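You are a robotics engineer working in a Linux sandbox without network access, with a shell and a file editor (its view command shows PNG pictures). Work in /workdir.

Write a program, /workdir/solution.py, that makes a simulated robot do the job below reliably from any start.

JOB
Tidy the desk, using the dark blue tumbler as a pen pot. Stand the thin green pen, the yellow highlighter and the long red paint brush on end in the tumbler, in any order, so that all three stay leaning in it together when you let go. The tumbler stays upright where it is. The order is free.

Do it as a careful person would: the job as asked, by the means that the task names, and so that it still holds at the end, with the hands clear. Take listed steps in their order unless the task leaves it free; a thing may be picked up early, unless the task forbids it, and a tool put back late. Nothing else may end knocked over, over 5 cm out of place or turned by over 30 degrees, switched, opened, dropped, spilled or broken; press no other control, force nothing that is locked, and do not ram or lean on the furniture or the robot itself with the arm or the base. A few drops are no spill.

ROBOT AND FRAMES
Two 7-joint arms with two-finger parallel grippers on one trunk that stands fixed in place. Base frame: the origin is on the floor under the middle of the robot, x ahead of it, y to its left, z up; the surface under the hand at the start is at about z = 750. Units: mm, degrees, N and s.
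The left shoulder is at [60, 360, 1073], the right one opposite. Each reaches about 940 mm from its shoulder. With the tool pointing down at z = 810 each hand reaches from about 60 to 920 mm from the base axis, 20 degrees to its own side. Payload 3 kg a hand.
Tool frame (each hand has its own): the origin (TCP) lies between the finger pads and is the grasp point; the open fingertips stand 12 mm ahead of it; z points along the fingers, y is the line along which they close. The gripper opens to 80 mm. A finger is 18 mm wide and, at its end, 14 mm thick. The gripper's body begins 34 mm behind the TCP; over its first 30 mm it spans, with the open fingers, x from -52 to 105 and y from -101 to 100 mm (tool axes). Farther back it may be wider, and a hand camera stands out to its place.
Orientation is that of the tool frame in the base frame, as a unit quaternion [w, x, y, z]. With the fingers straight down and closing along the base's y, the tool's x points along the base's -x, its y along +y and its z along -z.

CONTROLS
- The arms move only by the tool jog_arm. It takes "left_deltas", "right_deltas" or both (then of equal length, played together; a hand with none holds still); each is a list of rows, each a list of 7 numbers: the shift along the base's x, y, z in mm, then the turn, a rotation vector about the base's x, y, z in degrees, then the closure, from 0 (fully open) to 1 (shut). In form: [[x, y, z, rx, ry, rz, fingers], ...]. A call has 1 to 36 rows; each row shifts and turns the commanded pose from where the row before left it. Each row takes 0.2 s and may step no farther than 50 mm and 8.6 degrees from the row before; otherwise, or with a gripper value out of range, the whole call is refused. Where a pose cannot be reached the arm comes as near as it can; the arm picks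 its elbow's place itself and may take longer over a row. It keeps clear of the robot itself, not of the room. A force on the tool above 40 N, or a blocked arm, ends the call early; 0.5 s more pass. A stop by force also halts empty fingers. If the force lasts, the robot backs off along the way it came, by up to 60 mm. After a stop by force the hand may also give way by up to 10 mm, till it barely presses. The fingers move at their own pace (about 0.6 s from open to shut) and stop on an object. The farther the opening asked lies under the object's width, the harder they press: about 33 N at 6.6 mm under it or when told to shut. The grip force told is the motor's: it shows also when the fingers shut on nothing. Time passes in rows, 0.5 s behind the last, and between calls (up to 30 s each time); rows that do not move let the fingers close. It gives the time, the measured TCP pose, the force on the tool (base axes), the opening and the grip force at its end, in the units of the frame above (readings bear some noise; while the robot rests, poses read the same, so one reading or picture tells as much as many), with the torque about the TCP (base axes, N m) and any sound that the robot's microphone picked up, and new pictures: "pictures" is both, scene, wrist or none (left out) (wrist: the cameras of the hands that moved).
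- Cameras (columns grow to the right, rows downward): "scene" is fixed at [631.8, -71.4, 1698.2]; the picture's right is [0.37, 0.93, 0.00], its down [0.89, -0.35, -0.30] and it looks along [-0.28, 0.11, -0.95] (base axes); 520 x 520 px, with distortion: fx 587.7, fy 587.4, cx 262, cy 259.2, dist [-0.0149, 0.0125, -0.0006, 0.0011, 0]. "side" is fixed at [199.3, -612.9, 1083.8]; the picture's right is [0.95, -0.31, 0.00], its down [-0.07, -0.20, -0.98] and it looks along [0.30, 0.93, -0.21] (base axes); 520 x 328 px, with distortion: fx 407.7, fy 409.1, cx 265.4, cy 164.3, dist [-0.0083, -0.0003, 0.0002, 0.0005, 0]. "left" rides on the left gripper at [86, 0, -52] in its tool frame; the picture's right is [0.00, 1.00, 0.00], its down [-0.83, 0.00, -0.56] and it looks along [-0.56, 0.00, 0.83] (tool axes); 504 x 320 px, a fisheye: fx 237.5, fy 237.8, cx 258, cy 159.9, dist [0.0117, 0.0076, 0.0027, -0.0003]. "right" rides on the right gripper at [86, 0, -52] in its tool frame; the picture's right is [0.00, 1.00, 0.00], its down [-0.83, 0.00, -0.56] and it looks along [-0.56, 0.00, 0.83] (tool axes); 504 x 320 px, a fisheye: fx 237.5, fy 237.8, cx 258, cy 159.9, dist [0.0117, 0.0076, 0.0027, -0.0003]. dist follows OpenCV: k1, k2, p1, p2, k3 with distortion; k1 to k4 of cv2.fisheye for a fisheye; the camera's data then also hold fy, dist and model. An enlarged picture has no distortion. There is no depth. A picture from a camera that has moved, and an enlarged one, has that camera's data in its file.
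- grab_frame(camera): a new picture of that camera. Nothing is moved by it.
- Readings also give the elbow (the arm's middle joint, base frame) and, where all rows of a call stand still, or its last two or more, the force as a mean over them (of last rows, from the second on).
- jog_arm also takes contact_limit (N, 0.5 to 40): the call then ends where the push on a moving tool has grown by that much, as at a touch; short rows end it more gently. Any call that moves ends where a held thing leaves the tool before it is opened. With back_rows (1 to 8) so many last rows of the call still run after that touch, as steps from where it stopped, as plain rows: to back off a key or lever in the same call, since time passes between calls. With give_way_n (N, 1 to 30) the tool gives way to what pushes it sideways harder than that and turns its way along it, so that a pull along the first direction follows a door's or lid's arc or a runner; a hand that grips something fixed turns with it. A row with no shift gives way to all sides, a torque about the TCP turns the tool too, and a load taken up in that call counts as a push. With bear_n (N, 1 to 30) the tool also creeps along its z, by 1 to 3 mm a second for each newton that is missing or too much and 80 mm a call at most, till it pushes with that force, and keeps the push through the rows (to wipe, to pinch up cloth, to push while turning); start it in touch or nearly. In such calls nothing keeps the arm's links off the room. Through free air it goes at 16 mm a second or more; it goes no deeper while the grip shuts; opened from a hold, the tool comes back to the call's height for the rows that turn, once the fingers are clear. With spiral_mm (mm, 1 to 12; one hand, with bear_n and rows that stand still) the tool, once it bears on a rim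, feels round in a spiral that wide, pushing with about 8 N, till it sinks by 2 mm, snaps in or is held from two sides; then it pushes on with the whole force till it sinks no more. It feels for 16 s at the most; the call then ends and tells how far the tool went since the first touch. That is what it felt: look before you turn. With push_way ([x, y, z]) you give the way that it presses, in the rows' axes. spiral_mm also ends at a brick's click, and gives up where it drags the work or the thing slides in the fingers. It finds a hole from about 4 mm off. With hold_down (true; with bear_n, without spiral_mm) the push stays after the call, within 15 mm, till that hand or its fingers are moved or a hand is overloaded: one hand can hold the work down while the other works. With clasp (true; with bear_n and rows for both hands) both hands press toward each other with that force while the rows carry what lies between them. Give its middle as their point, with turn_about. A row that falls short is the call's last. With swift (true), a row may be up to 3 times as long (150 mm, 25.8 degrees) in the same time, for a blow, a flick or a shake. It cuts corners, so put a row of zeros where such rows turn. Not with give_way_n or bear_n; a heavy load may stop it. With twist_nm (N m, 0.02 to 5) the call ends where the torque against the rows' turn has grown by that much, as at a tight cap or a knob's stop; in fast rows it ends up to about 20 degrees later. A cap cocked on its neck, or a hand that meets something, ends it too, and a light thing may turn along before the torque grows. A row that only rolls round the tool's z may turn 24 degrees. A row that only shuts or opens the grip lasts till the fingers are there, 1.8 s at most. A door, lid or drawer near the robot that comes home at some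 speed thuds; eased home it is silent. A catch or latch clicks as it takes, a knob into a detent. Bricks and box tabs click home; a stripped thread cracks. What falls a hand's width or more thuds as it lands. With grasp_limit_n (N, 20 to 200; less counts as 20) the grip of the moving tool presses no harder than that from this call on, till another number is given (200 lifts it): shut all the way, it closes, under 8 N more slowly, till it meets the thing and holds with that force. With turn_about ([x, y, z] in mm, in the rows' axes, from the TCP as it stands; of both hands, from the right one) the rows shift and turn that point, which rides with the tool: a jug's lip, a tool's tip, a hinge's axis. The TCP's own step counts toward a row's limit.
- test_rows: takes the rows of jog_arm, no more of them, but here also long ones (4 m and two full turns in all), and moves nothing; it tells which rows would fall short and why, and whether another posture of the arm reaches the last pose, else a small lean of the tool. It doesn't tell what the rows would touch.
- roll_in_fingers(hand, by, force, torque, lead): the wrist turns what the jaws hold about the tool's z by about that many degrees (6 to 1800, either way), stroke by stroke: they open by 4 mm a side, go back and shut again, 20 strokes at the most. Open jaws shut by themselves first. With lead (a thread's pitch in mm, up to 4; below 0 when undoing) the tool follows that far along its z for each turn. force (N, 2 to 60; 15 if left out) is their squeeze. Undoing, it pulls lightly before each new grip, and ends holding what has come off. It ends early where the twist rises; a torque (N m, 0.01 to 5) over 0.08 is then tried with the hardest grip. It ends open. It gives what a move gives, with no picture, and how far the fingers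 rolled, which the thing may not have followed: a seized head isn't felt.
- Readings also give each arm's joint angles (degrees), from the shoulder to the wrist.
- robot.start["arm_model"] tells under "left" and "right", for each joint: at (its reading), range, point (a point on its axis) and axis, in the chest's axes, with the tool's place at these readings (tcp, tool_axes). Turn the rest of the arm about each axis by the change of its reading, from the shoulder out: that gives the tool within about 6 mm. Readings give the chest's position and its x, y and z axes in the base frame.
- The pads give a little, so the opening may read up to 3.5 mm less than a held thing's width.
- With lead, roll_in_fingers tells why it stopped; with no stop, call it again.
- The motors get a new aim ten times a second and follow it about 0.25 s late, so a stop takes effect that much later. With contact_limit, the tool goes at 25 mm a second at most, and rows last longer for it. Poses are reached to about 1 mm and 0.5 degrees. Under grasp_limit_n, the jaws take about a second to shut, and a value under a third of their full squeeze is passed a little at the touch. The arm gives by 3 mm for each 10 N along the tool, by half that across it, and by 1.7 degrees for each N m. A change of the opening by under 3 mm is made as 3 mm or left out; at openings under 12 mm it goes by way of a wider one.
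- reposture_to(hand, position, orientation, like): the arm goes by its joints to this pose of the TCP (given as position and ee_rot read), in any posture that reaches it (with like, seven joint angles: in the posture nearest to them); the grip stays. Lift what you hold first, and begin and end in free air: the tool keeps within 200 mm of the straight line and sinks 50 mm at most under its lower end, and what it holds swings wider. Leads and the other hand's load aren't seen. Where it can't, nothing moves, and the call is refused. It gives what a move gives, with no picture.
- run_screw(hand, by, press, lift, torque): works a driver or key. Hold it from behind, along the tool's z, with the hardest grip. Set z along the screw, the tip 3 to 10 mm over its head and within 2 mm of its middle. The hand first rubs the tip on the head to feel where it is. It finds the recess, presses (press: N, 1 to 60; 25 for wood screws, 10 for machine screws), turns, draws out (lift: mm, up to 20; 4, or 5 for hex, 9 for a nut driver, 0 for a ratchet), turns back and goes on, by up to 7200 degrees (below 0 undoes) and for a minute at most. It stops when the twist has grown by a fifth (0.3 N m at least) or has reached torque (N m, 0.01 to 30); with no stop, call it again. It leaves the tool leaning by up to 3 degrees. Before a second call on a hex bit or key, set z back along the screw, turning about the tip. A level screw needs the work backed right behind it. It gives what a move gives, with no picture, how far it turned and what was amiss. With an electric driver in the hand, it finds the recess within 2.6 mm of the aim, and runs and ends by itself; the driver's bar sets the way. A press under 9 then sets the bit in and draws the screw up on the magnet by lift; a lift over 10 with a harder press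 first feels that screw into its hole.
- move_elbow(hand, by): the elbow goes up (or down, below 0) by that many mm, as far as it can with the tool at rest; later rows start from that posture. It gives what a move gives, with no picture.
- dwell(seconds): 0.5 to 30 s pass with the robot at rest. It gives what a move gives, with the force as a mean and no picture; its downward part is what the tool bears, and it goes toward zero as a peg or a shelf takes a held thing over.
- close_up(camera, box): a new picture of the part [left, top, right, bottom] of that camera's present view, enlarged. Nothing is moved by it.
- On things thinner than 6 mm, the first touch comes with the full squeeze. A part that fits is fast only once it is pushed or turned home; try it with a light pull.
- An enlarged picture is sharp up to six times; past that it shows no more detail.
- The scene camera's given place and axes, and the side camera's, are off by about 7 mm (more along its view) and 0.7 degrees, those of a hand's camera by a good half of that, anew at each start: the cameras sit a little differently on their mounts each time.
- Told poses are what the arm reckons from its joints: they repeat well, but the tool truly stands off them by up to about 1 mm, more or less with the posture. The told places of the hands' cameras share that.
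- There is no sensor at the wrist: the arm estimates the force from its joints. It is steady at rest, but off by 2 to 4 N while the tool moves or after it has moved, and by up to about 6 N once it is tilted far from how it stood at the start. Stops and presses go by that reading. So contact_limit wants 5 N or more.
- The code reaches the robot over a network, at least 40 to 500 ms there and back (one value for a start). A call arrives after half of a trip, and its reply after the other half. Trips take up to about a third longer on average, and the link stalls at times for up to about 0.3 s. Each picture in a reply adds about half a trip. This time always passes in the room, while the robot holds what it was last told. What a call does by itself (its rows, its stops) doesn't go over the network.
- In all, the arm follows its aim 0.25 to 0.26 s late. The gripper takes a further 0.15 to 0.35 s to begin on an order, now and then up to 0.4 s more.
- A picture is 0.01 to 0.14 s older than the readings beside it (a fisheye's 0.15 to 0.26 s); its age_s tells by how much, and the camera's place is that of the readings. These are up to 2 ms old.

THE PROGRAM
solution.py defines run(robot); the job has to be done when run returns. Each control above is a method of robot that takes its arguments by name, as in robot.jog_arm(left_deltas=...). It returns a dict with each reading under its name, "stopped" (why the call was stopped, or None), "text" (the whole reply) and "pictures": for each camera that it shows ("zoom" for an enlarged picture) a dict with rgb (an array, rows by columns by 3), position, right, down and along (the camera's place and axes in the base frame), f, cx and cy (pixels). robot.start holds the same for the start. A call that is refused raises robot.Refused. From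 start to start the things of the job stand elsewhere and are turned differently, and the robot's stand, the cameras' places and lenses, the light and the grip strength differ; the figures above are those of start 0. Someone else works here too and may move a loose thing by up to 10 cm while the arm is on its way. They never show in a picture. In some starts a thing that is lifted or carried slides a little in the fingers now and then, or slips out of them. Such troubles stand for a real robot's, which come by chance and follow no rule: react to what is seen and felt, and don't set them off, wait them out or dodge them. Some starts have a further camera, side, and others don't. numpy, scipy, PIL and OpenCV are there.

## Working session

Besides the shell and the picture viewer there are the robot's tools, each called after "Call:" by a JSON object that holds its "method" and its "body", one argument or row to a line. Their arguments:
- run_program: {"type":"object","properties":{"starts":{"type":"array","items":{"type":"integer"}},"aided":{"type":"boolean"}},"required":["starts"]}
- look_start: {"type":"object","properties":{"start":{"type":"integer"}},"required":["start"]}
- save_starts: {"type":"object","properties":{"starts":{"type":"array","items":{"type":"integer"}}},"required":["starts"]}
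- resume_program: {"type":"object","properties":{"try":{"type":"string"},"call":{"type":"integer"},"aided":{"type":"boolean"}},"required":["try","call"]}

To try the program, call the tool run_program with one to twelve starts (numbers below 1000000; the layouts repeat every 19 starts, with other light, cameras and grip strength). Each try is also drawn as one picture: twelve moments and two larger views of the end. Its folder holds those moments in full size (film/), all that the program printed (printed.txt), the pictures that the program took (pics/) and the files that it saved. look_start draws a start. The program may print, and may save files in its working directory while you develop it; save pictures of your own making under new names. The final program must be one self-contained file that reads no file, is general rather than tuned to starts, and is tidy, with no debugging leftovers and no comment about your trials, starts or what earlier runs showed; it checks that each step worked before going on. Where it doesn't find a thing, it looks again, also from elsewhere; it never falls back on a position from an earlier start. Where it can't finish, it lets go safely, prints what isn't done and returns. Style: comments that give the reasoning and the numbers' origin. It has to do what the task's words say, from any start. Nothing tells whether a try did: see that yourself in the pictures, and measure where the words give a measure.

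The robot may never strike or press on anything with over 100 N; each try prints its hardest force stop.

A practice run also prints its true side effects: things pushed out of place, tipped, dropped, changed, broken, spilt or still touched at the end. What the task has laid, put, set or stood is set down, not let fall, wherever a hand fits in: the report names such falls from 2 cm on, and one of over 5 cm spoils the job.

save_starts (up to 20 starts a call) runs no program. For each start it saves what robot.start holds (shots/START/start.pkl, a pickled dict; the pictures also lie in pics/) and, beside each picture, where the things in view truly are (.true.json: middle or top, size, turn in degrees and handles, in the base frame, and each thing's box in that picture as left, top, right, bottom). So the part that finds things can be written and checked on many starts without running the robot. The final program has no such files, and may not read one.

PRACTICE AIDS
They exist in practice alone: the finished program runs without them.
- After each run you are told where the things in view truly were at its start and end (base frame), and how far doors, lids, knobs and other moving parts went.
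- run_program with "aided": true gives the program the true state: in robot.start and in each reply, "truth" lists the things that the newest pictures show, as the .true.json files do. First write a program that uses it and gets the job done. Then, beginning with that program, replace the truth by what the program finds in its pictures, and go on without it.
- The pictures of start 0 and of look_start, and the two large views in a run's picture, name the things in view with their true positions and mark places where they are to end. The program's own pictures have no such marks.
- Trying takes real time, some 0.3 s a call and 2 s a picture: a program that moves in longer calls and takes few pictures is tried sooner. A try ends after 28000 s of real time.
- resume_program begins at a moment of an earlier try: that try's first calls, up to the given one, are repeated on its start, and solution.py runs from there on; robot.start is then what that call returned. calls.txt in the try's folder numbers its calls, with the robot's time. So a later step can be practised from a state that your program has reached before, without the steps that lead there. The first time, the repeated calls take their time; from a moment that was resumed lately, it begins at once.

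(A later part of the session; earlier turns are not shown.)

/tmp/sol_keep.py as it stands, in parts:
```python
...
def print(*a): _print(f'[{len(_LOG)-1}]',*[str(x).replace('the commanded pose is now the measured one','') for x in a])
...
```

```bash
cd /workdir; cat dev/p4.py
```

```text
# ---------------------------------------------------------------- the job

# Poses from which a hand's camera sees the desk from other sides than at home. They stay short of the boom.
LOOKOUTS = {
    "left": ((400, 210, OVERHEAD, 0, 0, 5), (430, 120, OVERHEAD, -150, 0, 25), (420, 160, OVERHEAD, -90, 0, -15)),
    "right": ((400, -110, OVERHEAD, 0, 0, 5), (430, -20, OVERHEAD, 150, 0, 25), (420, -60, OVERHEAD, 90, 0, -15)),
}
CAMERA_AT, CAMERA_SLANT = np.array([[86.0, 0, -52]]), 34.0  # in the tool frame; its view's angle to the fingers

# The least scores that count as a sighting: about half of what a clear view gives.
SURE_LYING, SURE_HELD, SURE_STANDING, SURE_TUMBLER, SURE_POST = 0.3, 0.2, 10.0, 0.3, 0.3
EMPTY = 4.0    # jaws that shut to less than this hold nothing: the pen reads 7.5 at the least
ERRANDS = 25   # three do it if nothing slips or is moved


class Job:
    def __init__(self, robot):
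        self.robot, self.world = robot, World()
        left, right = self.arms = Arm(robot, "left"), Arm(robot, "right")
        self.planners = Planner(left, right, self.world), Planner(right, left, self.world)
        self.mounts = {"left": np.zeros(6), "right": np.zeros(6)}
        self.held = None        # the Rod in the working hand, in its tool frame
        self.trail = []         # the working arm's waypoints through free air since it left home
        self.put_back = None    # the pose at which the held rod was pinched, and the trail's length then
        self.errands = Counter()  # for each kind of rod
        self.misses = Counter()   # for each kind of rod: the errands in a row on which it was not even lifted

    # ------------------------------------------------------------ looking

    def look(self, arm, half_angle=None):
        """A picture from a hand's camera; with `half_angle` (radians), only its middle, enlarged."""
        rest = self.robot.dwell(seconds=0.5)  # a picture is up to 0.26 s old, so the arms first have to stand still
        for each in self.arms:
            each.read(rest)
        if half_angle:
            lens = self.robot.start["pictures"][arm.side]
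            half = min(half_angle * lens["f"], 140)
            box = [round(lens[centre] + side * half) for side in (-1, 1) for centre in ("cx", "cy")]
            picture = self.robot.close_up(camera=arm.side, box=box)["pictures"]["zoom"]
        else:
            picture = self.robot.grab_frame(camera=arm.side)["pictures"][arm.side]
        view = View(arm.side, picture, self.mounts[arm.side])
        for each in self.arms:
            view.hide(placed(each.pose, each.hand(each.opening))[0])
        return view

    def watch(self, arm):
        """Turn a hand at its home toward the tumbler and take a close picture of it and the space over it."""
        target = at_height(self.world.tumbler, RIM + 25)
        pose = np.r_[HOME[arm.side][:3], bearing(target - HOME[arm.side][:3]), 0, 0]
        for _ in range(3):
            sight = target - from_tool(pose, CAMERA_AT)[0, 0]
            pose[5] = CAMERA_SLANT - np.degrees(np.arccos(-unit(sight)[2]))
        if np.abs(pose - arm.pose).max() > 2:
            arm.move(pose)
        return self.look(arm, np.arctan(150 / np.linalg.norm(sight)))

    def lookout_views(self, planner):
        """Pictures from one arm's lookouts; it ends at home."""
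        arm, views = planner.arm, []
        for pose in np.array(LOOKOUTS[arm.side], float):
            route = planner.route(pose)
            if route:
                self.travel(arm, route.waypoints)
                views.append(self.look(arm))
        self.go_home(planner)
        return views

    def prepare(self):
        """Bring both hands home, calibrate their cameras and find the boom."""
        for arm in self.arms:
            # A hand may start right beside the boom, so it first draws straight back.
            arm.move(np.r_[min(arm.pose[0], HOME[arm.side][0]), arm.pose[1:]], HOME[arm.side])
            arm.raise_elbow()
            arm.home_joints = arm.joints
        views = [self.look(arm) for arm in self.arms]
        for planner in self.planners:
            views += self.lookout_views(planner)
        self.mounts = calibrate(views)
        for view in views:
            view.correct(self.mounts[view.camera])
        self.world.post, score = find_post(views)
        if score < SURE_POST:
            raise Trouble("the microphone boom was not found, so there is no telling where the arms are safe")
        self.world.fixtures = fixtures_round(self.world.post)

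    def sweeps(self, first):
        """Sets of pictures for a search: the `first`, then, as far as they are asked for, each arm's lookouts."""
        yield first
        for planner in self.planners:
            yield self.lookout_views(planner) or first

    def take_stock(self):
        """With both hands at home, find the tumbler and every rod afresh."""
        world = self.world
        home_views = [self.look(arm) for arm in self.arms]
        for views in self.sweeps(home_views):
            centre, score = find_tumbler(views)
            if score > SURE_TUMBLER:
                break
        else:
            world.standing = {}
            raise GivenUp("the tumbler was not found standing upright")
        expected = {kind: rod.moved(at_height(centre - world.tumbler, 0)) for kind, rod in world.standing.items()}
        world.tumbler, world.clutter = centre, find_clutter(home_views)
        close = [self.watch(arm) for arm in self.arms]
        world.tumbler, _ = find_tumbler(close, centre)

        lying, standing = {}, {}
        for sweep, views in enumerate(self.sweeps(home_views)):
            close += views if sweep else []
            views = [view.of_desk(world) for view in views]
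            for kind in (k for k in KINDS if k not in lying and k not in standing):
                on_desk, score = find_lying(views, kind, world.lying.get(kind))
                # A rod that was not stood in the tumbler can have fallen into it; that is the last place to look.
                if score < 2 * SURE_LYING and (kind in expected or (sweep == 2 and score < SURE_LYING)):
                    in_tumbler, shown = find_standing(close, kind, world.tumbler, expected.get(kind))
                    if shown > SURE_STANDING:
                        standing[kind] = in_tumbler
                if kind not in standing and score > SURE_LYING:
                    lying[kind] = on_desk
            if len(lying) + len(standing) == len(KINDS):
                break
        world.lying, world.standing = lying, standing

    def find_contents(self, views, shift=(0, 0)):
        """Find the rods in the tumbler anew, after it has been moved by `shift` or they have been stirred."""
        world = self.world
        for kind, rod in world.standing.items():
            world.standing[kind], _ = find_standing(views, kind, world.tumbler, rod.moved(at_height(shift, 0)))

    def both_views(self, planner):
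        return [self.watch(planner.other), self.look(planner.arm)]

    def tumbler_stays(self, views):
        """Whether a view shows the tumbler where it was. If it shows elsewhere, that is its place from now on."""
        centre, score = max((find_tumbler([view], self.world.tumbler) for view in views), key=lambda fit: fit[1])
        if score < SURE_TUMBLER:
            return False
        shift = centre - self.world.tumbler
        if np.linalg.norm(shift) < 7:
            return True
        self.world.tumbler = centre
        self.find_contents(views, shift)
        return False

    def as_planned(self, planner, leeway):
        """Whether the pictures show the tumbler, and the held rod's foot within `leeway`, as they were planned for."""
        arm, before = planner.arm, self.held
        views = self.both_views(planner)
        if arm.opening < EMPTY:
            raise Trouble(f"the {before.kind.name} slipped out of the fingers")
        held, score = find_held(views, arm.pose, before)
        if score < SURE_HELD:
            raise Trouble(f"the {before.kind.name} can't be seen in the hand")
        if np.linalg.norm(held.foot - before.foot) > leeway:
            self.held = held
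        return self.tumbler_stays(views) and self.held is before

    # ------------------------------------------------------------ moving

    def travel(self, arm, waypoints):
        for waypoint in waypoints:
            arm.move(waypoint)
            self.trail.append(waypoint)

    def go_home(self, planner):
        arm = planner.arm
        for _ in range(3):
            route = planner.route_home(self.trail)
            try:
                if route is None:  # from a little nearer to its base the arm has more ways
                    arm.move(shifted(arm.pose, (-40, 0, 20)))
                    continue
                arm.move(*route.waypoints)
            except Trouble as trouble:
                print(f"On the way home: {trouble}")
                continue
            self.trail = []
            if arm.wound_up():
                arm.raise_elbow()
            return
        raise GivenUp(f"no free way home for the {arm.side} hand")

    def pick(self, planner, grasp):
        """From the hover pose, go down on the rod, pinch it and lift it. It may be moved, so each stage has a look."""
        arm, kind, world = planner.arm, grasp.held.kind, self.world

        def sighted(leeway):
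            rod, score = find_lying([self.look(arm)], kind, world.lying[kind])
            if score < SURE_LYING or rod.apart(world.lying[kind]) > leeway:
                raise Trouble(f"the {kind.name} is not where it was seen")
            world.lying[kind] = rod
            return grasp_at(rod, grasp.pinch, arm.pose[3])

        try:
            grasp = sighted(25)
            if planner.descent_gap(grasp.pose, kind, grasp.opening) < 1:
                raise Trouble(f"no room for the hand at the {kind.name}")
            arm.move(shifted(grasp.pose, HOVER * UP))
            if arm.feel(shifted(grasp.pose, 24 * UP), 5):  # the fingertips stop short of the thickest rod's top
                raise Trouble(f"the hand met something over the {kind.name}")
            grasp = sighted(12)
            arm.move(shifted(grasp.pose, 24 * UP))
            arm.set_down(grasp.pose, UP)
            if arm.pose[2] > grasp.pose[2] + 5.5:  # the mat is 3 thick
                raise Trouble(f"the fingers landed on something beside the {kind.name}")
            grasp = sighted(5)
            arm.set_jaws(0)
            if not EMPTY < arm.opening < 2 * kind.radius + 5 + 0.3 * abs(grasp.pinch.skew):
                arm.set_jaws(grasp.opening)
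                raise Trouble(f"the jaws did not shut on the {kind.name}")
            self.held = squared(world.lying.pop(kind).with_foot(grasp.held.head_down), arm.pose).in_tool(arm.pose)
            self.put_back, self.misses[kind] = (arm.pose.copy(), len(self.trail)), 0
        finally:
            arm.move(np.r_[arm.pose[:2], grasp.pose[2] + HOVER, arm.pose[3:]])

    def lower(self, planner, insertion):
        """From the entry pose, take the rod down till its foot stands on the floor; if that fails, draw it out again.

        A foot that lands on the rim tips the tumbler with less force than the arm can feel, and the rod may pivot
        in the fingers on its way. So the hold is measured once more when the foot is just inside the mouth."""
        arm, way_out = planner.arm, [insertion.entry]
        try:
            if not arm.feel(insertion.dipped, 5):
                if not self.as_planned(planner, 8):  # the rim hides the foot from some sides, which blurs the measure
                    return False
                way_out.insert(0, insertion.dipped)
                if not arm.feel(insertion.on_line, 5):
                    way_out.insert(0, insertion.on_line)
                    arm.set_down(insertion.pose, insertion.way)
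            foot = self.held.in_room(arm.pose).foot
            if foot[2] < FLOOR + 12:
                way_out = []
                return True
            self.world.clutter.append((foot, foot, 2))  # it has met one of the other rods here
        finally:
            if way_out:
                arm.move(*way_out)
        self.find_contents(self.both_views(planner))
        return False

    def stand_in_tumbler(self, planner):
        arm, kind = planner.arm, self.held.kind
        self.tumbler_stays(self.both_views(planner))
        for leeway in (4, 5, 6, 7, 7, 7, 7):  # the measure scatters by up to 4; the lines down leave 7 of room
            delivery = planner.delivery(self.held)
            if delivery is None:
                raise Trouble(f"no way into the tumbler with the {kind.name} held as it is")
            insertion, waypoints = delivery
            self.travel(arm, planner.safest_carry(self.held, insertion) or waypoints)
            if self.as_planned(planner, leeway) and self.lower(planner, insertion):
                arm.set_jaws(2 * kind.radius + RELEASE_PLAY)
                self.world.standing[kind], self.held = self.held.in_room(arm.pose), None
                return arm.move(*retreat(arm.pose))
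        raise Trouble(f"the {kind.name} could not be brought down to the tumbler's floor")

    def lay_down(self, planner):
        """Lay the held rod on a clear spot of the desk, where it can be pinched anew, or else back where it was."""
        arm, kind = planner.arm, self.held.kind
        pinched_at, trail_then = self.put_back
        route = planner.put_down(self.held)
        waypoints = route.waypoints if route else self.trail[trail_then:][::-1] + [shifted(pinched_at, HOVER * UP)]
        self.travel(arm, waypoints)
        arm.set_down(shifted(waypoints[-1], -HOVER * UP), UP)
        arm.set_jaws(2 * kind.radius + PICK_PLAY)
        self.held = None
        arm.move(waypoints[-1])

    def empty_hand(self, planner):
        """After a trouble: rise clear of the desk and lay down what is still held."""
        arm = planner.arm
        for _ in range(3):
            try:
                arm.move(shifted(arm.pose, shortfall(arm.pose[2], DESK + HOVER) * UP))
                if self.held and arm.opening > EMPTY:
                    self.lay_down(planner)
                self.held = None
                return
            except Trouble as trouble:
                print(f"On emptying the hand: {trouble}")
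        raise GivenUp(f"the {arm.side} hand could not be emptied")

    def let_go(self):
        """The last resort: lower what is still held till it touches, open the fingers and lift them away."""
        for arm in self.arms:
            if arm.closure == 1 and arm.opening > EMPTY:
                start = arm.pose
                with contextlib.suppress(Trouble, self.robot.Refused):
                    arm.feel(np.r_[start[:2], DESK, start[3:]], 3)
                with contextlib.suppress(Trouble, self.robot.Refused):
                    arm.set_jaws(arm.opening + PICK_PLAY)
                    arm.move(start)

    def choose(self):
        """The next pick, and whether it goes to the tumbler or only to a handier spot of the desk.

        A rod that was missed twice running is shifted, which takes the more forgiving pinch. One that has cost seven
        errands has to wait, for another one may be lying under it or in its way."""
        for kind in sorted(self.world.lying, key=lambda kind: (self.errands[kind] // 7, KINDS.index(kind))):
            rod, choosers = self.world.lying[kind], [pick_for_tumbler, pick_for_shifting]
            for chooser in choosers[::-1] if self.misses[kind] % 4 >= 2 else choosers:
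                if chooser is pick_for_shifting:
                    self.world.lay_at[kind].append(rod)
                pick = chooser(self.planners, rod)
                if pick:
                    return pick, chooser is pick_for_tumbler
        raise GivenUp("what is left on the desk is out of reach or hemmed in")

    def errand(self):
        """Fetch one rod. Whatever goes wrong, the hand ends empty and at home."""
        (planner, grasp, waypoints), to_tumbler = self.choose()
        arm, kind = planner.arm, grasp.held.kind
        self.errands[kind] += 1
        self.misses[kind] += 1
        try:
            arm.set_jaws(grasp.opening)
            self.travel(arm, waypoints)
            self.pick(planner, grasp)
            if to_tumbler:
                self.stand_in_tumbler(planner)
            else:
                self.lay_down(planner)
        except Trouble as trouble:
            print(f"Fetching the {kind.name}: {trouble}")
            self.empty_hand(planner)
        self.go_home(planner)
        arm.set_jaws(FULL_OPENING)

    def tidy(self):
        self.prepare()
        self.take_stock()
        while self.world.lying and self.errands.total() < ERRANDS:
            self.errand()
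            self.take_stock()


def run(robot):
    job = Job(robot)
    try:
        job.tidy()
    except (Trouble, GivenUp, robot.Refused) as reason:
        print(f"Stopped: {reason}")
        job.let_go()
    missing = [kind.name for kind in KINDS if kind not in job.world.standing]
    if missing:
        print(f"Not done; not seen standing in the tumbler: {', '.join(missing)}")
    else:
        print("Done: all three stand in the tumbler.")
```

```bash
cd /workdir; cat dev/p2.py dev/p2b.py
```

```text
# ---------------------------------------------------------------- pictures

class View:
    """A picture and its camera. `mount` corrects the told camera: a shift (mm) and a turn (degrees) in its own axes."""

    def __init__(self, camera, picture, mount=np.zeros(6)):
        self.camera, self.picture = camera, picture
        self.rgb = picture["rgb"]
        self.correct(mount)
        self.focal = np.array([picture["f"], picture.get("fy", picture["f"])])
        self.fisheye = picture.get("model") == "fisheye"
        # A fisheye's centre is told from the first pixel's corner, not from its middle.
        self.centre = np.array([picture["cx"], picture["cy"]]) - 0.5 * self.fisheye
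        self.hidden = np.zeros(self.rgb.shape[:2], np.uint8)

    def correct(self, mount):
        self.mount = mount
        told = Rotation.from_matrix(np.array([self.picture[axis] for axis in ("right", "down", "along")], float).T)
        self.origin = self.picture["position"] + told.apply(mount[:3])
        self.axes = (told * Rotation.from_rotvec(mount[3:], degrees=True)).as_matrix()

    def hide(self, balls):
        """Mark what these balls (a hand, the tumbler) cover, so that it counts neither for nor against a thing."""
        balls = balls[unit(balls[:, :3] - self.origin) @ self.axes[:, 2] > 0.2]
        across = unit(np.cross(balls[:, :3] - self.origin, self.axes[:, 2] + 1e-3))
        centres = self.pixels(balls[:, :3])
        radii = np.linalg.norm(self.pixels(balls[:, :3] + across * balls[:, 3:]) - centres, axis=-1)
        covered = np.zeros_like(self.hidden)
        for centre, radius in zip(centres, radii):
            cv2.circle(covered, tuple(int(c) for c in centre), int(radius), 1, -1)
        self.hidden = self.hidden | cv2.morphologyEx(covered, cv2.MORPH_CLOSE, np.ones((15, 15), np.uint8))

    def of_desk(self, world):
        """A copy for seeking things on the desk: it hides the tumbler with its contents, and the mat's green hem."""
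        view = View(self.camera, self.picture, self.mount)
        view.hidden = self.hidden
        walls = [at_height(world.tumbler + ring(radius - 6, 20), z) for radius, z in
                 np.linspace((BASE_RADIUS, DESK + 6), (RIM_RADIUS, RIM + 6), 12)]
        view.hide(balls_at(np.vstack([*walls, at_height(world.tumbler + grid(*[(-20, 0, 20)] * 2), RIM)]), 6))
        hem = np.vstack([np.linspace(a, b, 80) for a, b in zip(MAT, MAT[1:])])
        view.hide(balls_at(at_height(world.post + hem, DESK + 2), 7))
        return view

    def tones(self):
        """How much each pixel looks like each colour, from about 0 (the desk's wood) to 1.

        Ratios of the channels don't change with the exposure. As logarithms of (red/green, blue/green), wood is
        (0.15, -0.1), the highlighter (0.15, -0.75), the pen (-0.35, -0.4), the brush (0.7, -0.05) and the tumbler
        (-0.2, 0.35); against the light all are paler."""
        red, green, blue = np.log(self.rgb.astype(np.float32) + 8).transpose(2, 0, 1)
        u, v = red - green, blue - green
        tones = {"yellow": (-v - 0.15 + np.minimum(u, 0)) / 0.55,
                 "green": (0.03 - np.maximum(u, v)) / 0.3,
                 "red": (u - 0.1 + np.minimum(v, 0)) / 0.45,
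                 "blue": (v - u + 0.25) / 0.6,
                 "white": (blue - 3.6) / 1.5 - 2 * np.abs(u - v),
                 "dark": (5.2 - (red + green + blue) / 3) / 1.3}
        return {name: np.where(self.hidden, np.nan, np.clip(tone, 0, 1.4)) for name, tone in tones.items()}

    def pixels(self, points):
        local = (points - self.origin) @ self.axes
        off_axis = np.hypot(local[..., 0], local[..., 1]) + 1e-9
        angle = np.arctan2(off_axis, local[..., 2])
        if self.fisheye:
            radius = angle * np.polyval([*self.picture["dist"][::-1], 1], angle ** 2)
        else:  # only enlarged pictures, which have no distortion
            radius = np.tan(np.minimum(angle, 1.5))
        return local[..., :2] * (radius / off_axis)[..., None] * self.focal + self.centre

    def sample(self, image, points):
        """The image's values where the points show; NaN outside the picture."""
        where = self.pixels(points).astype(np.float32)
        values = cv2.remap(image, where.reshape(len(where), -1, 2), None, cv2.INTER_LINEAR, borderValue=(np.nan,) * 4)
        return values.reshape(where.shape[:-1] + image.shape[2:])

    def tone(self, name, points):
        return self.sample(self.tones[name], points)

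    def on_level(self, seen_as, told_view, z):
        """Where the sight lines that `told_view` takes to these points truly meet the height z."""
        rays = (seen_as - told_view.origin) @ told_view.axes @ self.axes.T
        return self.origin + rays * ((z - self.origin[2]) / rays[:, 2])[:, None]


def desk_points(z, step=1.0):
    x0, x1, y0, y1 = WORK_AREA
    return at_height(np.stack(np.meshgrid(np.arange(x0, x1, step), np.arange(y0, y1, step), indexing="ij"), axis=-1), z)


def desk_grain(view):
    """The wood's grain as a map of the desk (1 mm a pixel), and where that map is usable."""
    points = desk_points(DESK)
    rgb = view.sample(view.rgb.astype(np.float32), points)
    red, blue = rgb[..., 0], rgb[..., 2]
    steep = unit(view.origin - points)[..., 2] > 0.45
    wood = steep & (red > 30) & (red < 250) & (red > blue) & (red < 2 * blue)
    light = np.log(np.nan_to_num(rgb.mean(axis=-1), nan=100) + 10)
    return cv2.GaussianBlur(light, (0, 0), 1.2) - cv2.GaussianBlur(light, (0, 0), 6), wood


def grain_matches(first, second, reach):
    """Pairs of desk points at which two grain maps show the same patch of wood."""
    (grain_a, wood_a), (grain_b, wood_b) = first, second
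    half, pairs = 20, []
    usable = cv2.blur((wood_a & wood_b).astype(np.float32), (2 * half + 9,) * 2) > 0.97
    edge = half + reach
    for i, j in itertools.product(range(edge, usable.shape[0] - edge, 25), range(edge, usable.shape[1] - edge, 25)):
        if not usable[i, j]:
            continue
        fit = cv2.matchTemplate(grain_b[i - edge:i + edge + 1, j - edge:j + edge + 1],
                                grain_a[i - half:i + half + 1, j - half:j + half + 1], cv2.TM_CCOEFF_NORMED)
        u, v = np.unravel_index(fit.argmax(), fit.shape)
        if fit[u, v] > 0.65 and 0 < u < 2 * reach and 0 < v < 2 * reach:
            fine = [(line[0] - line[2]) / (2 * (line[0] - 2 * line[1] + line[2]) - 1e-9)  # the top of a parabola
                    for line in (fit[u - 1:u + 2, v], fit[u, v - 1:v + 2])]
            pairs.append(((i, j), (i + u - reach + fine[0], j + v - reach + fine[1])))
    return at_height(np.reshape(pairs, (-1, 2, 2)) + (WORK_AREA[0], WORK_AREA[2]), DESK)


def calibrate(views):
    """The hand cameras' mount errors (some 4 mm and 0.4 degrees), from the wood grain seen from several sides."""
    prior = np.tile([4, 4, 4, 0.5, 0.5, 0.5], 2)
    errors = np.zeros(12)

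    def corrected(values):
        return [View(v.camera, v.picture, values[:6] if v.camera == "left" else values[6:]) for v in views]

    for reach in (18, 5):
        used = corrected(errors)
        grains = [desk_grain(view) for view in used]
        matches = [(a, b, grain_matches(grains[a], grains[b], reach))
                   for a, b in itertools.combinations(range(len(used)), 2)]

        def misfit(values):
            now = corrected(values)
            apart = [now[a].on_level(pairs[:, 0], used[a], DESK) - now[b].on_level(pairs[:, 1], used[b], DESK)
                     for a, b, pairs in matches]
            return np.r_[np.vstack(apart)[:, :2].ravel(), values / prior]

        errors = least_squares(misfit, errors, loss="soft_l1").x
        errors = least_squares(misfit, errors, loss="cauchy", f_scale=0.7).x
    return {"left": errors[:6], "right": errors[6:]}


# ---------------------------------------------------------------- finding things
#
# Each thing is found by laying its known shape over the pictures at many places and scoring the contrast
# between the shape's inside and what lies just outside it.

FAINT = 0.2  # a contrast between a rod's against the light (0.4 and up) and that of wood grain (under 0.1)


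def known_mean(values, axis):
    """The mean of the values that are not NaN; 0 where there are none."""
    return np.nansum(values, axis=axis) / np.maximum(np.isfinite(values).sum(axis=axis), 1)


def climb(score, start, step):
    """Search round `start` in ever finer steps: the best parameters and their score."""
    offsets = grid(*[(0, -1, 1, -2, 2)] * len(start)) * step
    for scale in (1, 1 / 2, 1 / 4, 1 / 8):
        trials = start + offsets * scale
        scores = score(trials)
        start = trials[scores.argmax()]
    return start, scores.max()


def band_contrast(view, tone, points, ways, radius):
    """At points on the axes of rods (rods by points by 3): by how much the rod's tone passes that on its two sides."""
    across = unit(np.cross(ways[:, None], points - view.origin))
    near, far = 1.25 * radius + 1, 1.25 * radius + 4
    offsets = np.array([-far, -near, -0.7 * radius, 0, 0.7 * radius, near, far])
    values = view.tone(tone, points[:, :, None] + offsets[:, None] * across[:, :, None])
    sides = values[..., :2].mean(axis=-1), values[..., 5:].mean(axis=-1)
    return values[..., 2:5].mean(axis=-1) - (np.fmax(*sides) + known_mean(np.stack(sides), 0)) / 2


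def apparent_end(view, kind, tails, ways, along):
    """Where on its axis a band's end shows: seen at a slant, the rod's thickness shifts or lengthens a band."""
    cosine = np.sum(unit(tails + along * ways - view.origin) * ways, axis=1)
    shift = 0.8 * kind.radius * cosine / np.sqrt(np.maximum(1 - cosine ** 2, 0.1))  # 0.8: the mean over its width
    return along + (-np.abs(shift) if along == 0 else np.abs(shift) if along == kind.length else shift)[:, None]


def rod_score(views, kind, tails, ways):
    """How well rods with these tails and directions fit the views: each clear sight adds about 0.8.

    A stretch that is in view and lacks its colour counts against a place, one that is hidden does not count. So a
    single end in view is enough to tell how far along its own line the rod lies."""
    total = 0
    for view, band in itertools.product(views, kind.bands):
        begin, end, tone, weight = band
        count = max((end - begin) // 3, 3)
        first, last = (apparent_end(view, kind, tails, ways, along) for along in (begin, end))
        along = first + (last - first) * (np.arange(count) + 0.5) / count
        if band is kind.bands[0]:  # the paint has to stop at its ends
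            along = np.hstack([along, first - np.arange(1.5, 15, 3), last + np.arange(1.5, 15, 3)])
        points = tails[:, None] + along[..., None] * ways[:, None]
        contrast = np.minimum(band_contrast(view, tone, points, ways, kind.radius), 1)
        gain = np.nansum(contrast[:, :count] - FAINT, axis=1) - np.fmax(contrast[:, count:], 0).sum(axis=1)
        total = total + weight * gain / count
    return total


def runs_on(views, kind, tail, way):
    """How strongly the rod's colour goes on well past either end of its paint, as that of a hem or a cable would."""
    begin, end, tone, _ = kind.bands[0]
    beyond = np.arange(12, 45, 3)
    points = tail + np.array([begin - beyond, end + beyond])[..., None] * way
    contrast = [np.fmax(band_contrast(view, tone, points, np.array([way, way]), kind.radius), 0) for view in views]
    return np.median(contrast, axis=-1).sum(axis=0).max()


def lying_candidates(views, kind, count=4):
    """Middles and directions of the likeliest bars of the rod's paint on a map of the desk (2 mm a pixel)."""
    begin, end, tone, _ = kind.bands[0]
    half, beside = (end - begin) / 2, 2 * kind.radius + 5
    points = desk_points(DESK + kind.radius, 2.0)
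    seen = known_mean(np.array([view.tone(tone, points) for view in views]), 0).astype(np.float32)
    x, y = np.mgrid[-110:111:2, -110:111:2]
    angles, responses = np.arange(0, 180, 7.5), []
    for way in level_way(angles):
        along, across = x * way[0] + y * way[1], y * way[0] - x * way[1]
        patches = [(np.abs(along - ahead) < length) & (np.abs(across - aside) < 4) for ahead, aside, length in (
            (0, 0, half), (0, -beside, half), (0, beside, half), (-half - 25, 0, 12), (half + 25, 0, 12))]
        bar, *around = (cv2.filter2D(seen, -1, np.float32(patch / patch.sum())) for patch in patches)
        responses.append(bar - np.max(around, axis=0))
    responses = np.array(responses)
    for _ in range(count):
        k, i, j = np.unravel_index(responses.argmax(), responses.shape)
        yield points[i, j], angles[k]
        responses[:, max(i - 20, 0):i + 21, max(j - 20, 0):j + 21] = 0


def find_lying(views, kind, before=None):
    """The best fit of the rod lying on the desk, and its score.

    A close view may not show which end is which; then the fit wins that points as the rod did `before`."""
    paint_middle = sum(kind.bands[0][:2]) / 2
    fits = []
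    for (centre, angle), flip in itertools.product(lying_candidates(views, kind), (0, 180)):
        def place(trials):
            ways = level_way(angle + flip + trials[:, 2])
            return centre + (trials[:, :1] - paint_middle) * ways + trials[:, 1:2] * np.cross(UP, ways), ways

        values, score = climb(lambda trials: rod_score(views, kind, *place(trials)), np.zeros(3), (8, 2, 2))
        (tail,), (way,) = place(values[None])
        fits.append((Rod(kind, tail, tail + kind.length * way, False), score - runs_on(views, kind, tail, way)))
    return max(fits, key=lambda fit: fit[1] + (0.015 * fit[0].way @ before.way if before else 0))


def find_held(views, pose, held):
    """The rod in the hand at `pose`, and its score. It is taken to sit as `held` unless the views speak against that.

    The pads keep it in the tool's x-z plane, in which it can slide along itself, creep across and pivot."""
    kind = held.kind
    reach = -held.foot @ held.way
    pinch, tilt = held.foot + reach * held.way, np.arctan2(held.way[2], held.way[0])

    def place(trials):
        angle = tilt + np.radians(trials[:, 2])
        ways = np.c_[np.cos(angle), 0 * angle, np.sin(angle)]
        feet = pinch + (trials[:, :1] - reach) * ways + trials[:, 1:2] * np.cross((0, 1, 0), ways)
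        return feet, feet + kind.length * ways

    def score(trials):
        feet, tops = (from_tool(pose, ends)[0] for ends in place(trials))
        tails, heads = (tops, feet) if held.head_down else (feet, tops)
        return rod_score(views, kind, tails, unit(heads - tails)) - np.abs(trials) @ (0.004, 0.01, 0.008)

    trials = grid(np.arange(-36, 37, 6), (-4, 0, 4), np.arange(-60, 61, 2.5))
    values, most = climb(score, trials[score(trials).argmax()], (3, 1.5, 1.2))
    (foot,), (top,) = place(values[None])
    return Rod(kind, foot, top, held.head_down), most


def tumbler_score(views, centres, offset):
    """The contrast in blue across the tumbler's outline, `offset` mm to either side, for each place of its axis."""
    flare = (RIM_RADIUS - BASE_RADIUS) / (RIM - DESK)
    share = np.linspace(0.06, 0.94, 8)
    total = 0
    for view in views:
        toward = view.origin[:2] - centres
        # The sides show where the sight lines graze the cone; between them, the base's near arc and the rim's far one.
        radius_at_eye = BASE_RADIUS + flare * (view.origin[2] - DESK)
        graze = np.arccos(np.clip(radius_at_eye / np.linalg.norm(toward, axis=1), -1, 1))[:, None]
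        angle = np.arctan2(toward[:, 1], toward[:, 0])[:, None] + np.hstack(
            [graze * (2 * share - 1), np.pi + (np.pi - graze) * (2 * share - 1), graze + 0 * share, -graze + 0 * share])
        height = np.r_[0 * share, 1 + 0 * share, share, share][:, None] * (RIM - DESK)
        outward = level_way(np.degrees(angle))
        points = at_height(centres, DESK)[:, None] + outward * (BASE_RADIUS - 1 + flare * height) + height * UP
        tangents = np.where(np.arange(32)[:, None] < 16, np.cross(UP, outward), UP + flare * outward)
        normals = unit(np.cross(tangents, points - view.origin))
        from_middle = points - at_height(centres, (RIM + DESK) / 2)[:, None]
        normals *= np.sign(np.sum(normals * from_middle, axis=-1, keepdims=True))
        inner, outer = points - offset * normals, points + offset * normals
        contrast = sum(weight * (view.tone(tone, inner) - view.tone(tone, outer))
                       for tone, weight in (("blue", 0.7), ("dark", 0.3)))
        total = total + np.nan_to_num(contrast).mean(axis=1)
    return total / len(views)


def find_tumbler(views, near=None):
    """The best place for the upright tumbler's axis, anywhere or within someone's 10 cm of `near`, and its score."""
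    trials = desk_points(0, 7.0)[..., :2].reshape(-1, 2)
    if near is not None:
        trials = trials[np.linalg.norm(trials - near, axis=1) < 125]
    scores = tumbler_score(views, trials, 6)
    start, _ = climb(lambda centres: tumbler_score(views, centres, 3.5), trials[scores.argmax()], (3, 3))
    centre, _ = climb(lambda centres: tumbler_score(views, centres, 2), start, (1, 1))
    return centre, tumbler_score(views, centre[None], 4)[0]


def find_post(views):
    """The foot of the microphone boom's post, which tells where the desk stands, and its score.

    The post is dark, with a white sock knotted round it 28 mm over the desk. The tumbler may hide that, so the
    three edges of the black mat's end count as well."""
    hem = np.vstack([np.linspace(a, b, 10)[1:-1] for a, b in zip(MAT, MAT[1:])])
    inward = np.repeat([(1, 0), (0, 1), (-1, 0)], 8, axis=0)

    def score(centres, offset):
        axis = at_height(centres, DESK + 28)[:, None]
        sock, post = axis + at_height(ring(45, 16), 0), axis + np.outer(np.arange(0, 200, 20), (0, 0.05, 1))
        on, off = (at_height(centres[:, None] + hem + side * offset * inward, DESK + 2) for side in (1, -1))
        return np.mean([np.nan_to_num(view.tone("dark", on) - view.tone("dark", off)).mean(axis=1)
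                        + 0.3 * np.nan_to_num(view.tone("white", sock) - 0.4).mean(axis=1)
                        + 0.3 * np.nan_to_num(view.tone("dark", post) - 0.7).mean(axis=1) for view in views], axis=0)

    trials = desk_points(0, 8.0)[..., :2].reshape(-1, 2)
    return climb(lambda centres: score(centres, 4), trials[score(trials, 9).argmax()], (4, 4))


def find_standing(views, kind, tumbler, before=None):
    """The rod standing in the tumbler, and about how many mm of it the views show between them.

    Only its upper part shows, which tells little of where its foot is. That is drawn to where it was `before`,
    since a rod that is let go keeps its foot about in place and falls against the rim."""
    def place(trials):
        feet = at_height(tumbler + trials[:, :2], FLOOR)
        return feet, unit(at_height(tumbler + trials[:, 2:], RIM) - feet)

    def score(trials, head_down):
        feet, ways = place(trials)
        total = 0
        for view, band in itertools.product(views, kind.bands):
            begin, end, tone, weight = band
            inside = np.arange(begin + 1, end, 2.5)
            along = np.r_[inside, begin - np.array([1, 3.5, 6]), end + np.array([1, 3.5, 6])]
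            height = kind.length - along if head_down else along
            own, height = (np.arange(len(along)) < len(inside))[height > 50], height[height > 50]
            if not own.any():
                continue
            points = feet[:, None] + height[:, None] * ways[:, None]
            sight = view.origin - points
            at_rim = points[..., :2] + sight[..., :2] * ((RIM - points[..., 2]) / sight[..., 2])[..., None]
            shows = (points[..., 2] > RIM) | (np.linalg.norm(at_rim - tumbler, axis=-1) < RIM_RADIUS - 4)
            contrast = band_contrast(view, tone, points, ways, kind.radius)
            gain = np.where(own, contrast - 0.15, -np.maximum(contrast, 0) * (band is kind.bands[0]))
            total = total + 2.5 * min(2 * weight, 1) * np.nansum(gain * shows, axis=1)
        outside = (shortfall(BASE_RADIUS - WALL / 2 - kind.radius, np.linalg.norm(trials[:, :2], axis=1))
                   + shortfall(RIM_RADIUS - kind.radius, np.linalg.norm(trials[:, 2:], axis=1)))
        off_rim = shortfall(np.linalg.norm(trials[:, 2:], axis=1), RIM_RADIUS - WALL - kind.radius)
        drawn = np.linalg.norm(feet - before.foot, axis=1) if before else 0
        return total - 3 * outside - 0.4 * off_rim - 0.7 * drawn

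    bottoms = np.vstack([before.foot[:2] - tumbler if before else ring(0, 1), ring(17, 8)])
    mouths = np.vstack([ring(radius, int(1.5 * radius) + 1) for radius in range(0, 33, 4)])
    trials = np.array([(*bottom, *mouth) for bottom in bottoms for mouth in mouths])
    fits = []
    for head_down in (before.head_down,) if before else (False, True):
        values, most = climb(lambda t: score(t, head_down), trials[score(trials, head_down).argmax()], (4, 4, 1.5, 1.5))
        (foot,), (way,) = place(values[None])
        fits.append((Rod(kind, foot, foot + kind.length * way, head_down), most))
    return max(fits, key=lambda fit: fit[1])


def find_clutter(views):
    """Capsules over the wallet, 14 high: whatever is red and much too broad for the brush."""
    points = desk_points(DESK + 7, 2.0)
    red = np.any([view.tone("red", points) > 0.35 for view in views], axis=0).astype(np.uint8)
    red = cv2.morphologyEx(red, cv2.MORPH_OPEN, cv2.getStructuringElement(cv2.MORPH_ELLIPSE, (21, 21)))
    capsules = []
    for outline in cv2.findContours(red, cv2.RETR_EXTERNAL, cv2.CHAIN_APPROX_SIMPLE)[0]:
        a, b, c, d = at_height(2 * cv2.boxPoints(cv2.minAreaRect(outline))[:, ::-1] + points[0, 0, :2], DESK + 7)
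        capsules += [(a + share * (d - a), b + share * (c - b), 8) for share in np.linspace(0, 1, 8)]
    return capsules
```

```bash
cd /workdir; cat > solution.py <<'EOF'
def run(robot):
    s = robot.start
    for k in ("time_s", "right_position", "right_ee_rot", "right_joint angles", "right_elbow", "right_opening"):
        print(k, s[k])
    robot.grab_frame(camera="left")
    robot.grab_frame(camera="scene")
EOF
ls runs/020_start5703; ls runs/020_start5703/film
```

```text
calls.txt
film
film.png
pics
printed.txt
solution.py
00_0s.png
01_27s.png
02_54s.png
03_80s.png
04_106s.png
05_135s.png
06_173s.png
07_218s.png
08_276s.png
09_342s.png
10_428s.png
11_519s.png
```

Call:
{"method": "resume_program", "body": {
  "try": "020_start5703",
  "call": 178
}}

```text
start 5703: the program ran to its end; ended at 224 s after 2 calls; force stops 0; side effects: tumbler was pushed out of place; picture: runs/021_start5703/film.png
truly, at the start (base frame, mm): pen middle [374.0, -125.0, 755.0], turned 88.0 degrees; travel tumbler middle [471.0, 17.0, 808.0], turned 76.0 degrees; highlighter middle [351.0, 70.0, 758.0], turned -162.0 degrees; paint brush middle [372.0, 130.0, 756.0], turned 0.0 degrees; lower boom arm middle [650.0, -206.0, 1029.0], turned to -0.0 degrees (shut -25.0, open 20.0); upper boom arm middle [648.0, 82.0, 1251.0], turned to -0.0 degrees (shut -20.0, open 45.0); microphone middle [650.0, 497.0, 1174.0], turned to -0.0 degrees (shut -35.0, open 35.0); boom swivel middle [650.0, -215.0, 806.0], turned to -0.0 degrees (shut -20.0, open 75.0); knotted sock middle [649.0, -211.0, 780.0]; computer mouse middle [465.0, 412.0, 773.0], turned -82.0 degrees; leather wallet middle [663.0, 114.0, 757.0]; knotted sock middle [563.0, -227.0, 696.0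]
truly, at the end (base frame, mm): pen middle [360.0, 15.0, 756.0], turned -59.0 degrees; travel tumbler middle [445.0, 16.0, 808.0], turned 149.0 degrees; highlighter middle [441.0, 28.0, 814.0], turned 77.0 degrees; paint brush middle [372.0, 130.0, 756.0], turned 0.0 degrees; microphone middle [650.0, 497.0, 1174.0], turned to -0.0 degrees (shut -35.0, open 35.0); mouse wheel middle [495.0, 416.0, 784.0], turned to 0.0 degrees (shut 0.0, open 360.0); computer mouse middle [465.0, 412.0, 773.0], turned -82.0 degrees; pedestal key middle [364.0, -11.0, 533.0], turned to 0.0 degrees (shut 0.0, open 90.0); leather wallet middle [663.0, 114.0, 757.0]; black keyboard calc key middle [488.0, 573.0, 774.0], slid to -0.0 (shut 0.0, open 4.0); black keyboard plus key middle [507.0, 573.0, 774.0], slid to -0.0 (shut 0.0, open 4.0); black keyboard number pad minus key middle [526.0, 574.0, 774.0], slid to -0.0 (shut 0.0, open 4.0); black keyboard rec key middle [545.0, 574.0, 774.0], slid to -0.0 (shut 0.0, open 4.0); knotted sock middle [563.0, -227.0, 696.0]; upper boom arm middle [648.0, 82.0, 1251.0], turned to -0.0 degrees (shut -20.0, open 45.0); boom swivel middle [650.0, -215.0, 806.0], turned to -0.0 degrees (shut -20.0, open 75.0)
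truly, parts that move: lower boom arm turns from -25 (shut) to 20 (open) degrees: -0 at the start, -0 to -0 on the way, -0 at the end; upper boom arm turns from -20 (shut) to 45 (open) degrees: -0 at the start, -0 to -0 on the way, -0 at the end; microphone turns from -35 (shut) to 35 (open) degrees: -0 at the start, -0 to -0 on the way, -0 at the end; boom swivel turns from -20 (shut) to 75 (open) degrees: -0 at the start, -0 to -0 on the way, -0 at the end; black keyboard mute key slides from 0 (shut) to 4 (open) mm: -0 at the start, -0 to -0 on the way, -0 at the end; black keyboard number pad enter key slides from 0 (shut) to 4 (open) mm: -0 at the start, -0 to -0 on the way, -0 at the end; black keyboard calc key slides from 0 (shut) to 4 (open) mm: -0 at the start, -0 to -0 on the way, -0 at the end; black keyboard number pad dot key slides from 0 (shut) to 4 (open) mm: -0 at the start, -0 to -0 on the way, -0 at the end
time_s 223.6
right_position [337.1, 53.4, 874.8]
right_ee_rot [0.026, 0.865, -0.499, 0.046]
right_joint angles [-14.5, 37.5, 71.9, 131.9, -54.9, 53.3, -24.7]
right_elbow [285.0, -337.0, 1308.0]
right_opening 25.6
```

Call:
{"method": "resume_program", "body": {
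  "try": "020_start5703",
  "call": 174
}}

```text
start 5703: the program ran to its end; ended at 218 s after 2 calls; force stops 0; side effects: tumbler was pushed out of place; pen is still touched; picture: runs/022_start5703/film.png
truly, at the start (base frame, mm): pen middle [374.0, -125.0, 755.0], turned 88.0 degrees; travel tumbler middle [471.0, 17.0, 808.0], turned 76.0 degrees; highlighter middle [351.0, 70.0, 758.0], turned -162.0 degrees; paint brush middle [372.0, 130.0, 756.0], turned 0.0 degrees; lower boom arm middle [650.0, -206.0, 1029.0], turned to -0.0 degrees (shut -25.0, open 20.0); upper boom arm middle [648.0, 82.0, 1251.0], turned to -0.0 degrees (shut -20.0, open 45.0); microphone middle [650.0, 497.0, 1174.0], turned to -0.0 degrees (shut -35.0, open 35.0); boom swivel middle [650.0, -215.0, 806.0], turned to -0.0 degrees (shut -20.0, open 75.0); knotted sock middle [649.0, -211.0, 780.0]; computer mouse middle [465.0, 412.0, 773.0], turned -82.0 degrees; leather wallet middle [663.0, 114.0, 757.0]; knotted sock middle [563.0, -227.0, 696.0]
truly, at the end (base frame, mm): pen middle [360.0, 15.0, 759.0], turned -59.0 degrees; travel tumbler middle [445.0, 16.0, 808.0], turned 149.0 degrees; highlighter middle [441.0, 28.0, 814.0], turned 77.0 degrees; paint brush middle [372.0, 130.0, 756.0], turned 0.0 degrees; pedestal key middle [364.0, -11.0, 533.0], turned to 0.0 degrees (shut 0.0, open 90.0); microphone middle [650.0, 497.0, 1174.0], turned to -0.0 degrees (shut -35.0, open 35.0); mouse wheel middle [495.0, 416.0, 784.0], turned to 0.0 degrees (shut 0.0, open 360.0); computer mouse middle [465.0, 412.0, 773.0], turned -82.0 degrees; leather wallet middle [663.0, 114.0, 757.0]; knotted sock middle [563.0, -227.0, 696.0]; top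 pedestal drawer middle [566.0, 154.0, 466.0], slid to 0.0 (shut 0.0, open 360.0); knotted sock middle [649.0, -211.0, 780.0]; boom swivel middle [650.0, -215.0, 806.0], turned to -0.0 degrees (shut -20.0, open 75.0); upper boom arm middle [648.0, 82.0, 1251.0], turned to -0.0 degrees (shut -20.0, open 45.0)
truly, parts that move: lower boom arm turns from -25 (shut) to 20 (open) degrees: -0 at the start, -0 to -0 on the way, -0 at the end; upper boom arm turns from -20 (shut) to 45 (open) degrees: -0 at the start, -0 to -0 on the way, -0 at the end; microphone turns from -35 (shut) to 35 (open) degrees: -0 at the start, -0 to -0 on the way, -0 at the end; boom swivel turns from -20 (shut) to 75 (open) degrees: -0 at the start, -0 to -0 on the way, -0 at the end; black keyboard mute key slides from 0 (shut) to 4 (open) mm: -0 at the start, -0 to -0 on the way, -0 at the end; black keyboard number pad enter key slides from 0 (shut) to 4 (open) mm: -0 at the start, -0 to -0 on the way, -0 at the end; black keyboard calc key slides from 0 (shut) to 4 (open) mm: -0 at the start, -0 to -0 on the way, -0 at the end; black keyboard number pad dot key slides from 0 (shut) to 4 (open) mm: -0 at the start, -0 to -0 on the way, -0 at the end
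time_s 217.6
right_position [337.2, 54.0, 774.0]
right_ee_rot [0.025, 0.865, -0.498, 0.049]
right_joint angles [-2.3, 47.4, 55.6, 128.3, -68.9, 47.7, -16.6]
right_elbow [327.0, -302.0, 1253.0]
right_opening 8.6
```

Call:
{"method": "resume_program", "body": {
  "try": "020_start5703",
  "call": 171
}}

```text
start 5703: the program ran to its end; ended at 208 s after 2 calls; force stops 0; side effects: pen is still touched; picture: runs/023_start5703/film.png
truly, at the start (base frame, mm): pen middle [374.0, -125.0, 755.0], turned 88.0 degrees; travel tumbler middle [471.0, 17.0, 808.0], turned 76.0 degrees; highlighter middle [351.0, 70.0, 758.0], turned -162.0 degrees; paint brush middle [372.0, 130.0, 756.0], turned 0.0 degrees; lower boom arm middle [650.0, -206.0, 1029.0], turned to -0.0 degrees (shut -25.0, open 20.0); upper boom arm middle [648.0, 82.0, 1251.0], turned to -0.0 degrees (shut -20.0, open 45.0); microphone middle [650.0, 497.0, 1174.0], turned to -0.0 degrees (shut -35.0, open 35.0); boom swivel middle [650.0, -215.0, 806.0], turned to -0.0 degrees (shut -20.0, open 75.0); knotted sock middle [649.0, -211.0, 780.0]; computer mouse middle [465.0, 412.0, 773.0], turned -82.0 degrees; leather wallet middle [663.0, 114.0, 757.0]; knotted sock middle [563.0, -227.0, 696.0]
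truly, at the end (base frame, mm): pen middle [453.0, 42.0, 980.0], turned 29.0 degrees; travel tumbler middle [471.0, 17.0, 808.0], turned 76.0 degrees; highlighter middle [475.0, 7.0, 814.0], turned -58.0 degrees; paint brush middle [372.0, 130.0, 756.0], turned 0.0 degrees; microphone middle [650.0, 497.0, 1174.0], turned to -0.0 degrees (shut -35.0, open 35.0); upper boom arm middle [648.0, 82.0, 1251.0], turned to -0.0 degrees (shut -20.0, open 45.0); lower boom arm middle [650.0, -206.0, 1029.0], turned to -0.0 degrees (shut -25.0, open 20.0); mouse wheel middle [495.0, 416.0, 784.0], turned to 0.0 degrees (shut 0.0, open 360.0); computer mouse middle [465.0, 412.0, 773.0], turned -82.0 degrees; leather wallet middle [663.0, 114.0, 757.0]; boom swivel middle [650.0, -215.0, 806.0], turned to -0.0 degrees (shut -20.0, open 75.0); knotted sock middle [649.0, -211.0, 780.0]; knotted sock middle [563.0, -227.0, 696.0]
truly, parts that move: lower boom arm turns from -25 (shut) to 20 (open) degrees: -0 at the start, -0 to -0 on the way, -0 at the end; upper boom arm turns from -20 (shut) to 45 (open) degrees: -0 at the start, -0 to -0 on the way, -0 at the end; microphone turns from -35 (shut) to 35 (open) degrees: -0 at the start, -0 to -0 on the way, -0 at the end; boom swivel turns from -20 (shut) to 75 (open) degrees: -0 at the start, -0 to -0 on the way, -0 at the end; black keyboard mute key slides from 0 (shut) to 4 (open) mm: -0 at the start, -0 to -0 on the way, -0 at the end; black keyboard number pad enter key slides from 0 (shut) to 4 (open) mm: -0 at the start, -0 to -0 on the way, -0 at the end; black keyboard calc key slides from 0 (shut) to 4 (open) mm: -0 at the start, -0 to -0 on the way, -0 at the end; black keyboard number pad dot key slides from 0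 (shut) to 4 (open) mm: -0 at the start, -0 to -0 on the way, -0 at the end
time_s 207.9
right_position [446.5, 27.6, 1033.2]
right_ee_rot [-0.342, 0.68, -0.576, -0.297]
right_joint angles [-54.0, 63.3, 87.9, 141.4, -52.5, 15.5, -33.8]
right_elbow [293.0, -541.0, 1211.9]
right_opening 10.8
```

Call:
{"method": "resume_program", "body": {
  "try": "020_start5703",
  "call": 173
}}

```text
start 5703: the program ran to its end; ended at 213 s after 2 calls; force stops 0; side effects: tumbler was pushed out of place; pen is still touched; picture: runs/024_start5703/film.png
truly, at the start (base frame, mm): pen middle [374.0, -125.0, 755.0], turned 88.0 degrees; travel tumbler middle [471.0, 17.0, 808.0], turned 76.0 degrees; highlighter middle [351.0, 70.0, 758.0], turned -162.0 degrees; paint brush middle [372.0, 130.0, 756.0], turned 0.0 degrees; lower boom arm middle [650.0, -206.0, 1029.0], turned to -0.0 degrees (shut -25.0, open 20.0); upper boom arm middle [648.0, 82.0, 1251.0], turned to -0.0 degrees (shut -20.0, open 45.0); microphone middle [650.0, 497.0, 1174.0], turned to -0.0 degrees (shut -35.0, open 35.0); boom swivel middle [650.0, -215.0, 806.0], turned to -0.0 degrees (shut -20.0, open 75.0); knotted sock middle [649.0, -211.0, 780.0]; computer mouse middle [465.0, 412.0, 773.0], turned -82.0 degrees; leather wallet middle [663.0, 114.0, 757.0]; knotted sock middle [563.0, -227.0, 696.0]
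truly, at the end (base frame, mm): pen middle [360.0, 16.0, 851.0], turned -59.0 degrees; travel tumbler middle [445.0, 16.0, 808.0], turned 149.0 degrees; highlighter middle [441.0, 28.0, 814.0], turned 77.0 degrees; paint brush middle [372.0, 130.0, 756.0], turned 0.0 degrees; microphone middle [650.0, 497.0, 1174.0], turned to -0.0 degrees (shut -35.0, open 35.0); mouse wheel middle [495.0, 416.0, 784.0], turned to 0.0 degrees (shut 0.0, open 360.0); computer mouse middle [465.0, 412.0, 773.0], turned -82.0 degrees; pedestal key middle [364.0, -11.0, 533.0], turned to 0.0 degrees (shut 0.0, open 90.0); leather wallet middle [663.0, 114.0, 757.0]; black keyboard calc key middle [488.0, 573.0, 774.0], slid to -0.0 (shut 0.0, open 4.0); black keyboard plus key middle [507.0, 573.0, 774.0], slid to -0.0 (shut 0.0, open 4.0); black keyboard number pad minus key middle [526.0, 574.0, 774.0], slid to -0.0 (shut 0.0, open 4.0); black keyboard rec key middle [545.0, 574.0, 774.0], slid to -0.0 (shut 0.0, open 4.0); black keyboard pgdn key middle [544.0, 593.0, 774.0], slid to -0.0 (shut 0.0, open 4.0); knotted sock middle [563.0, -227.0, 696.0]; upper boom arm middle [648.0, 82.0, 1251.0], turned to -0.0 degrees (shut -20.0, open 45.0)
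truly, parts that move: lower boom arm turns from -25 (shut) to 20 (open) degrees: -0 at the start, -0 to -0 on the way, -0 at the end; upper boom arm turns from -20 (shut) to 45 (open) degrees: -0 at the start, -0 to -0 on the way, -0 at the end; microphone turns from -35 (shut) to 35 (open) degrees: -0 at the start, -0 to -0 on the way, -0 at the end; boom swivel turns from -20 (shut) to 75 (open) degrees: -0 at the start, -0 to -0 on the way, -0 at the end; mouse wheel turns from 0 (shut) to 360 (open) degrees: 0 at the start, 0 to 0 on the way, 0 at the end; pedestal key turns from 0 (shut) to 90 (open) degrees: 0 at the start, 0 to 0 on the way, 0 at the end; black keyboard calc key slides from 0 (shut) to 4 (open) mm: -0 at the start, -0 to -0 on the way, -0 at the end; black keyboard plus key slides from 0 (shut) to 4 (open) mm: -0 at the start, -0 to -0 on the way, -0 at the end
time_s 212.9
right_position [337.9, 53.8, 874.9]
right_ee_rot [0.027, 0.865, -0.499, 0.045]
right_joint angles [-14.7, 38.2, 72.2, 131.6, -55.1, 53.9, -24.9]
right_elbow [288.0, -339.0, 1306.0]
right_opening 8.6
```

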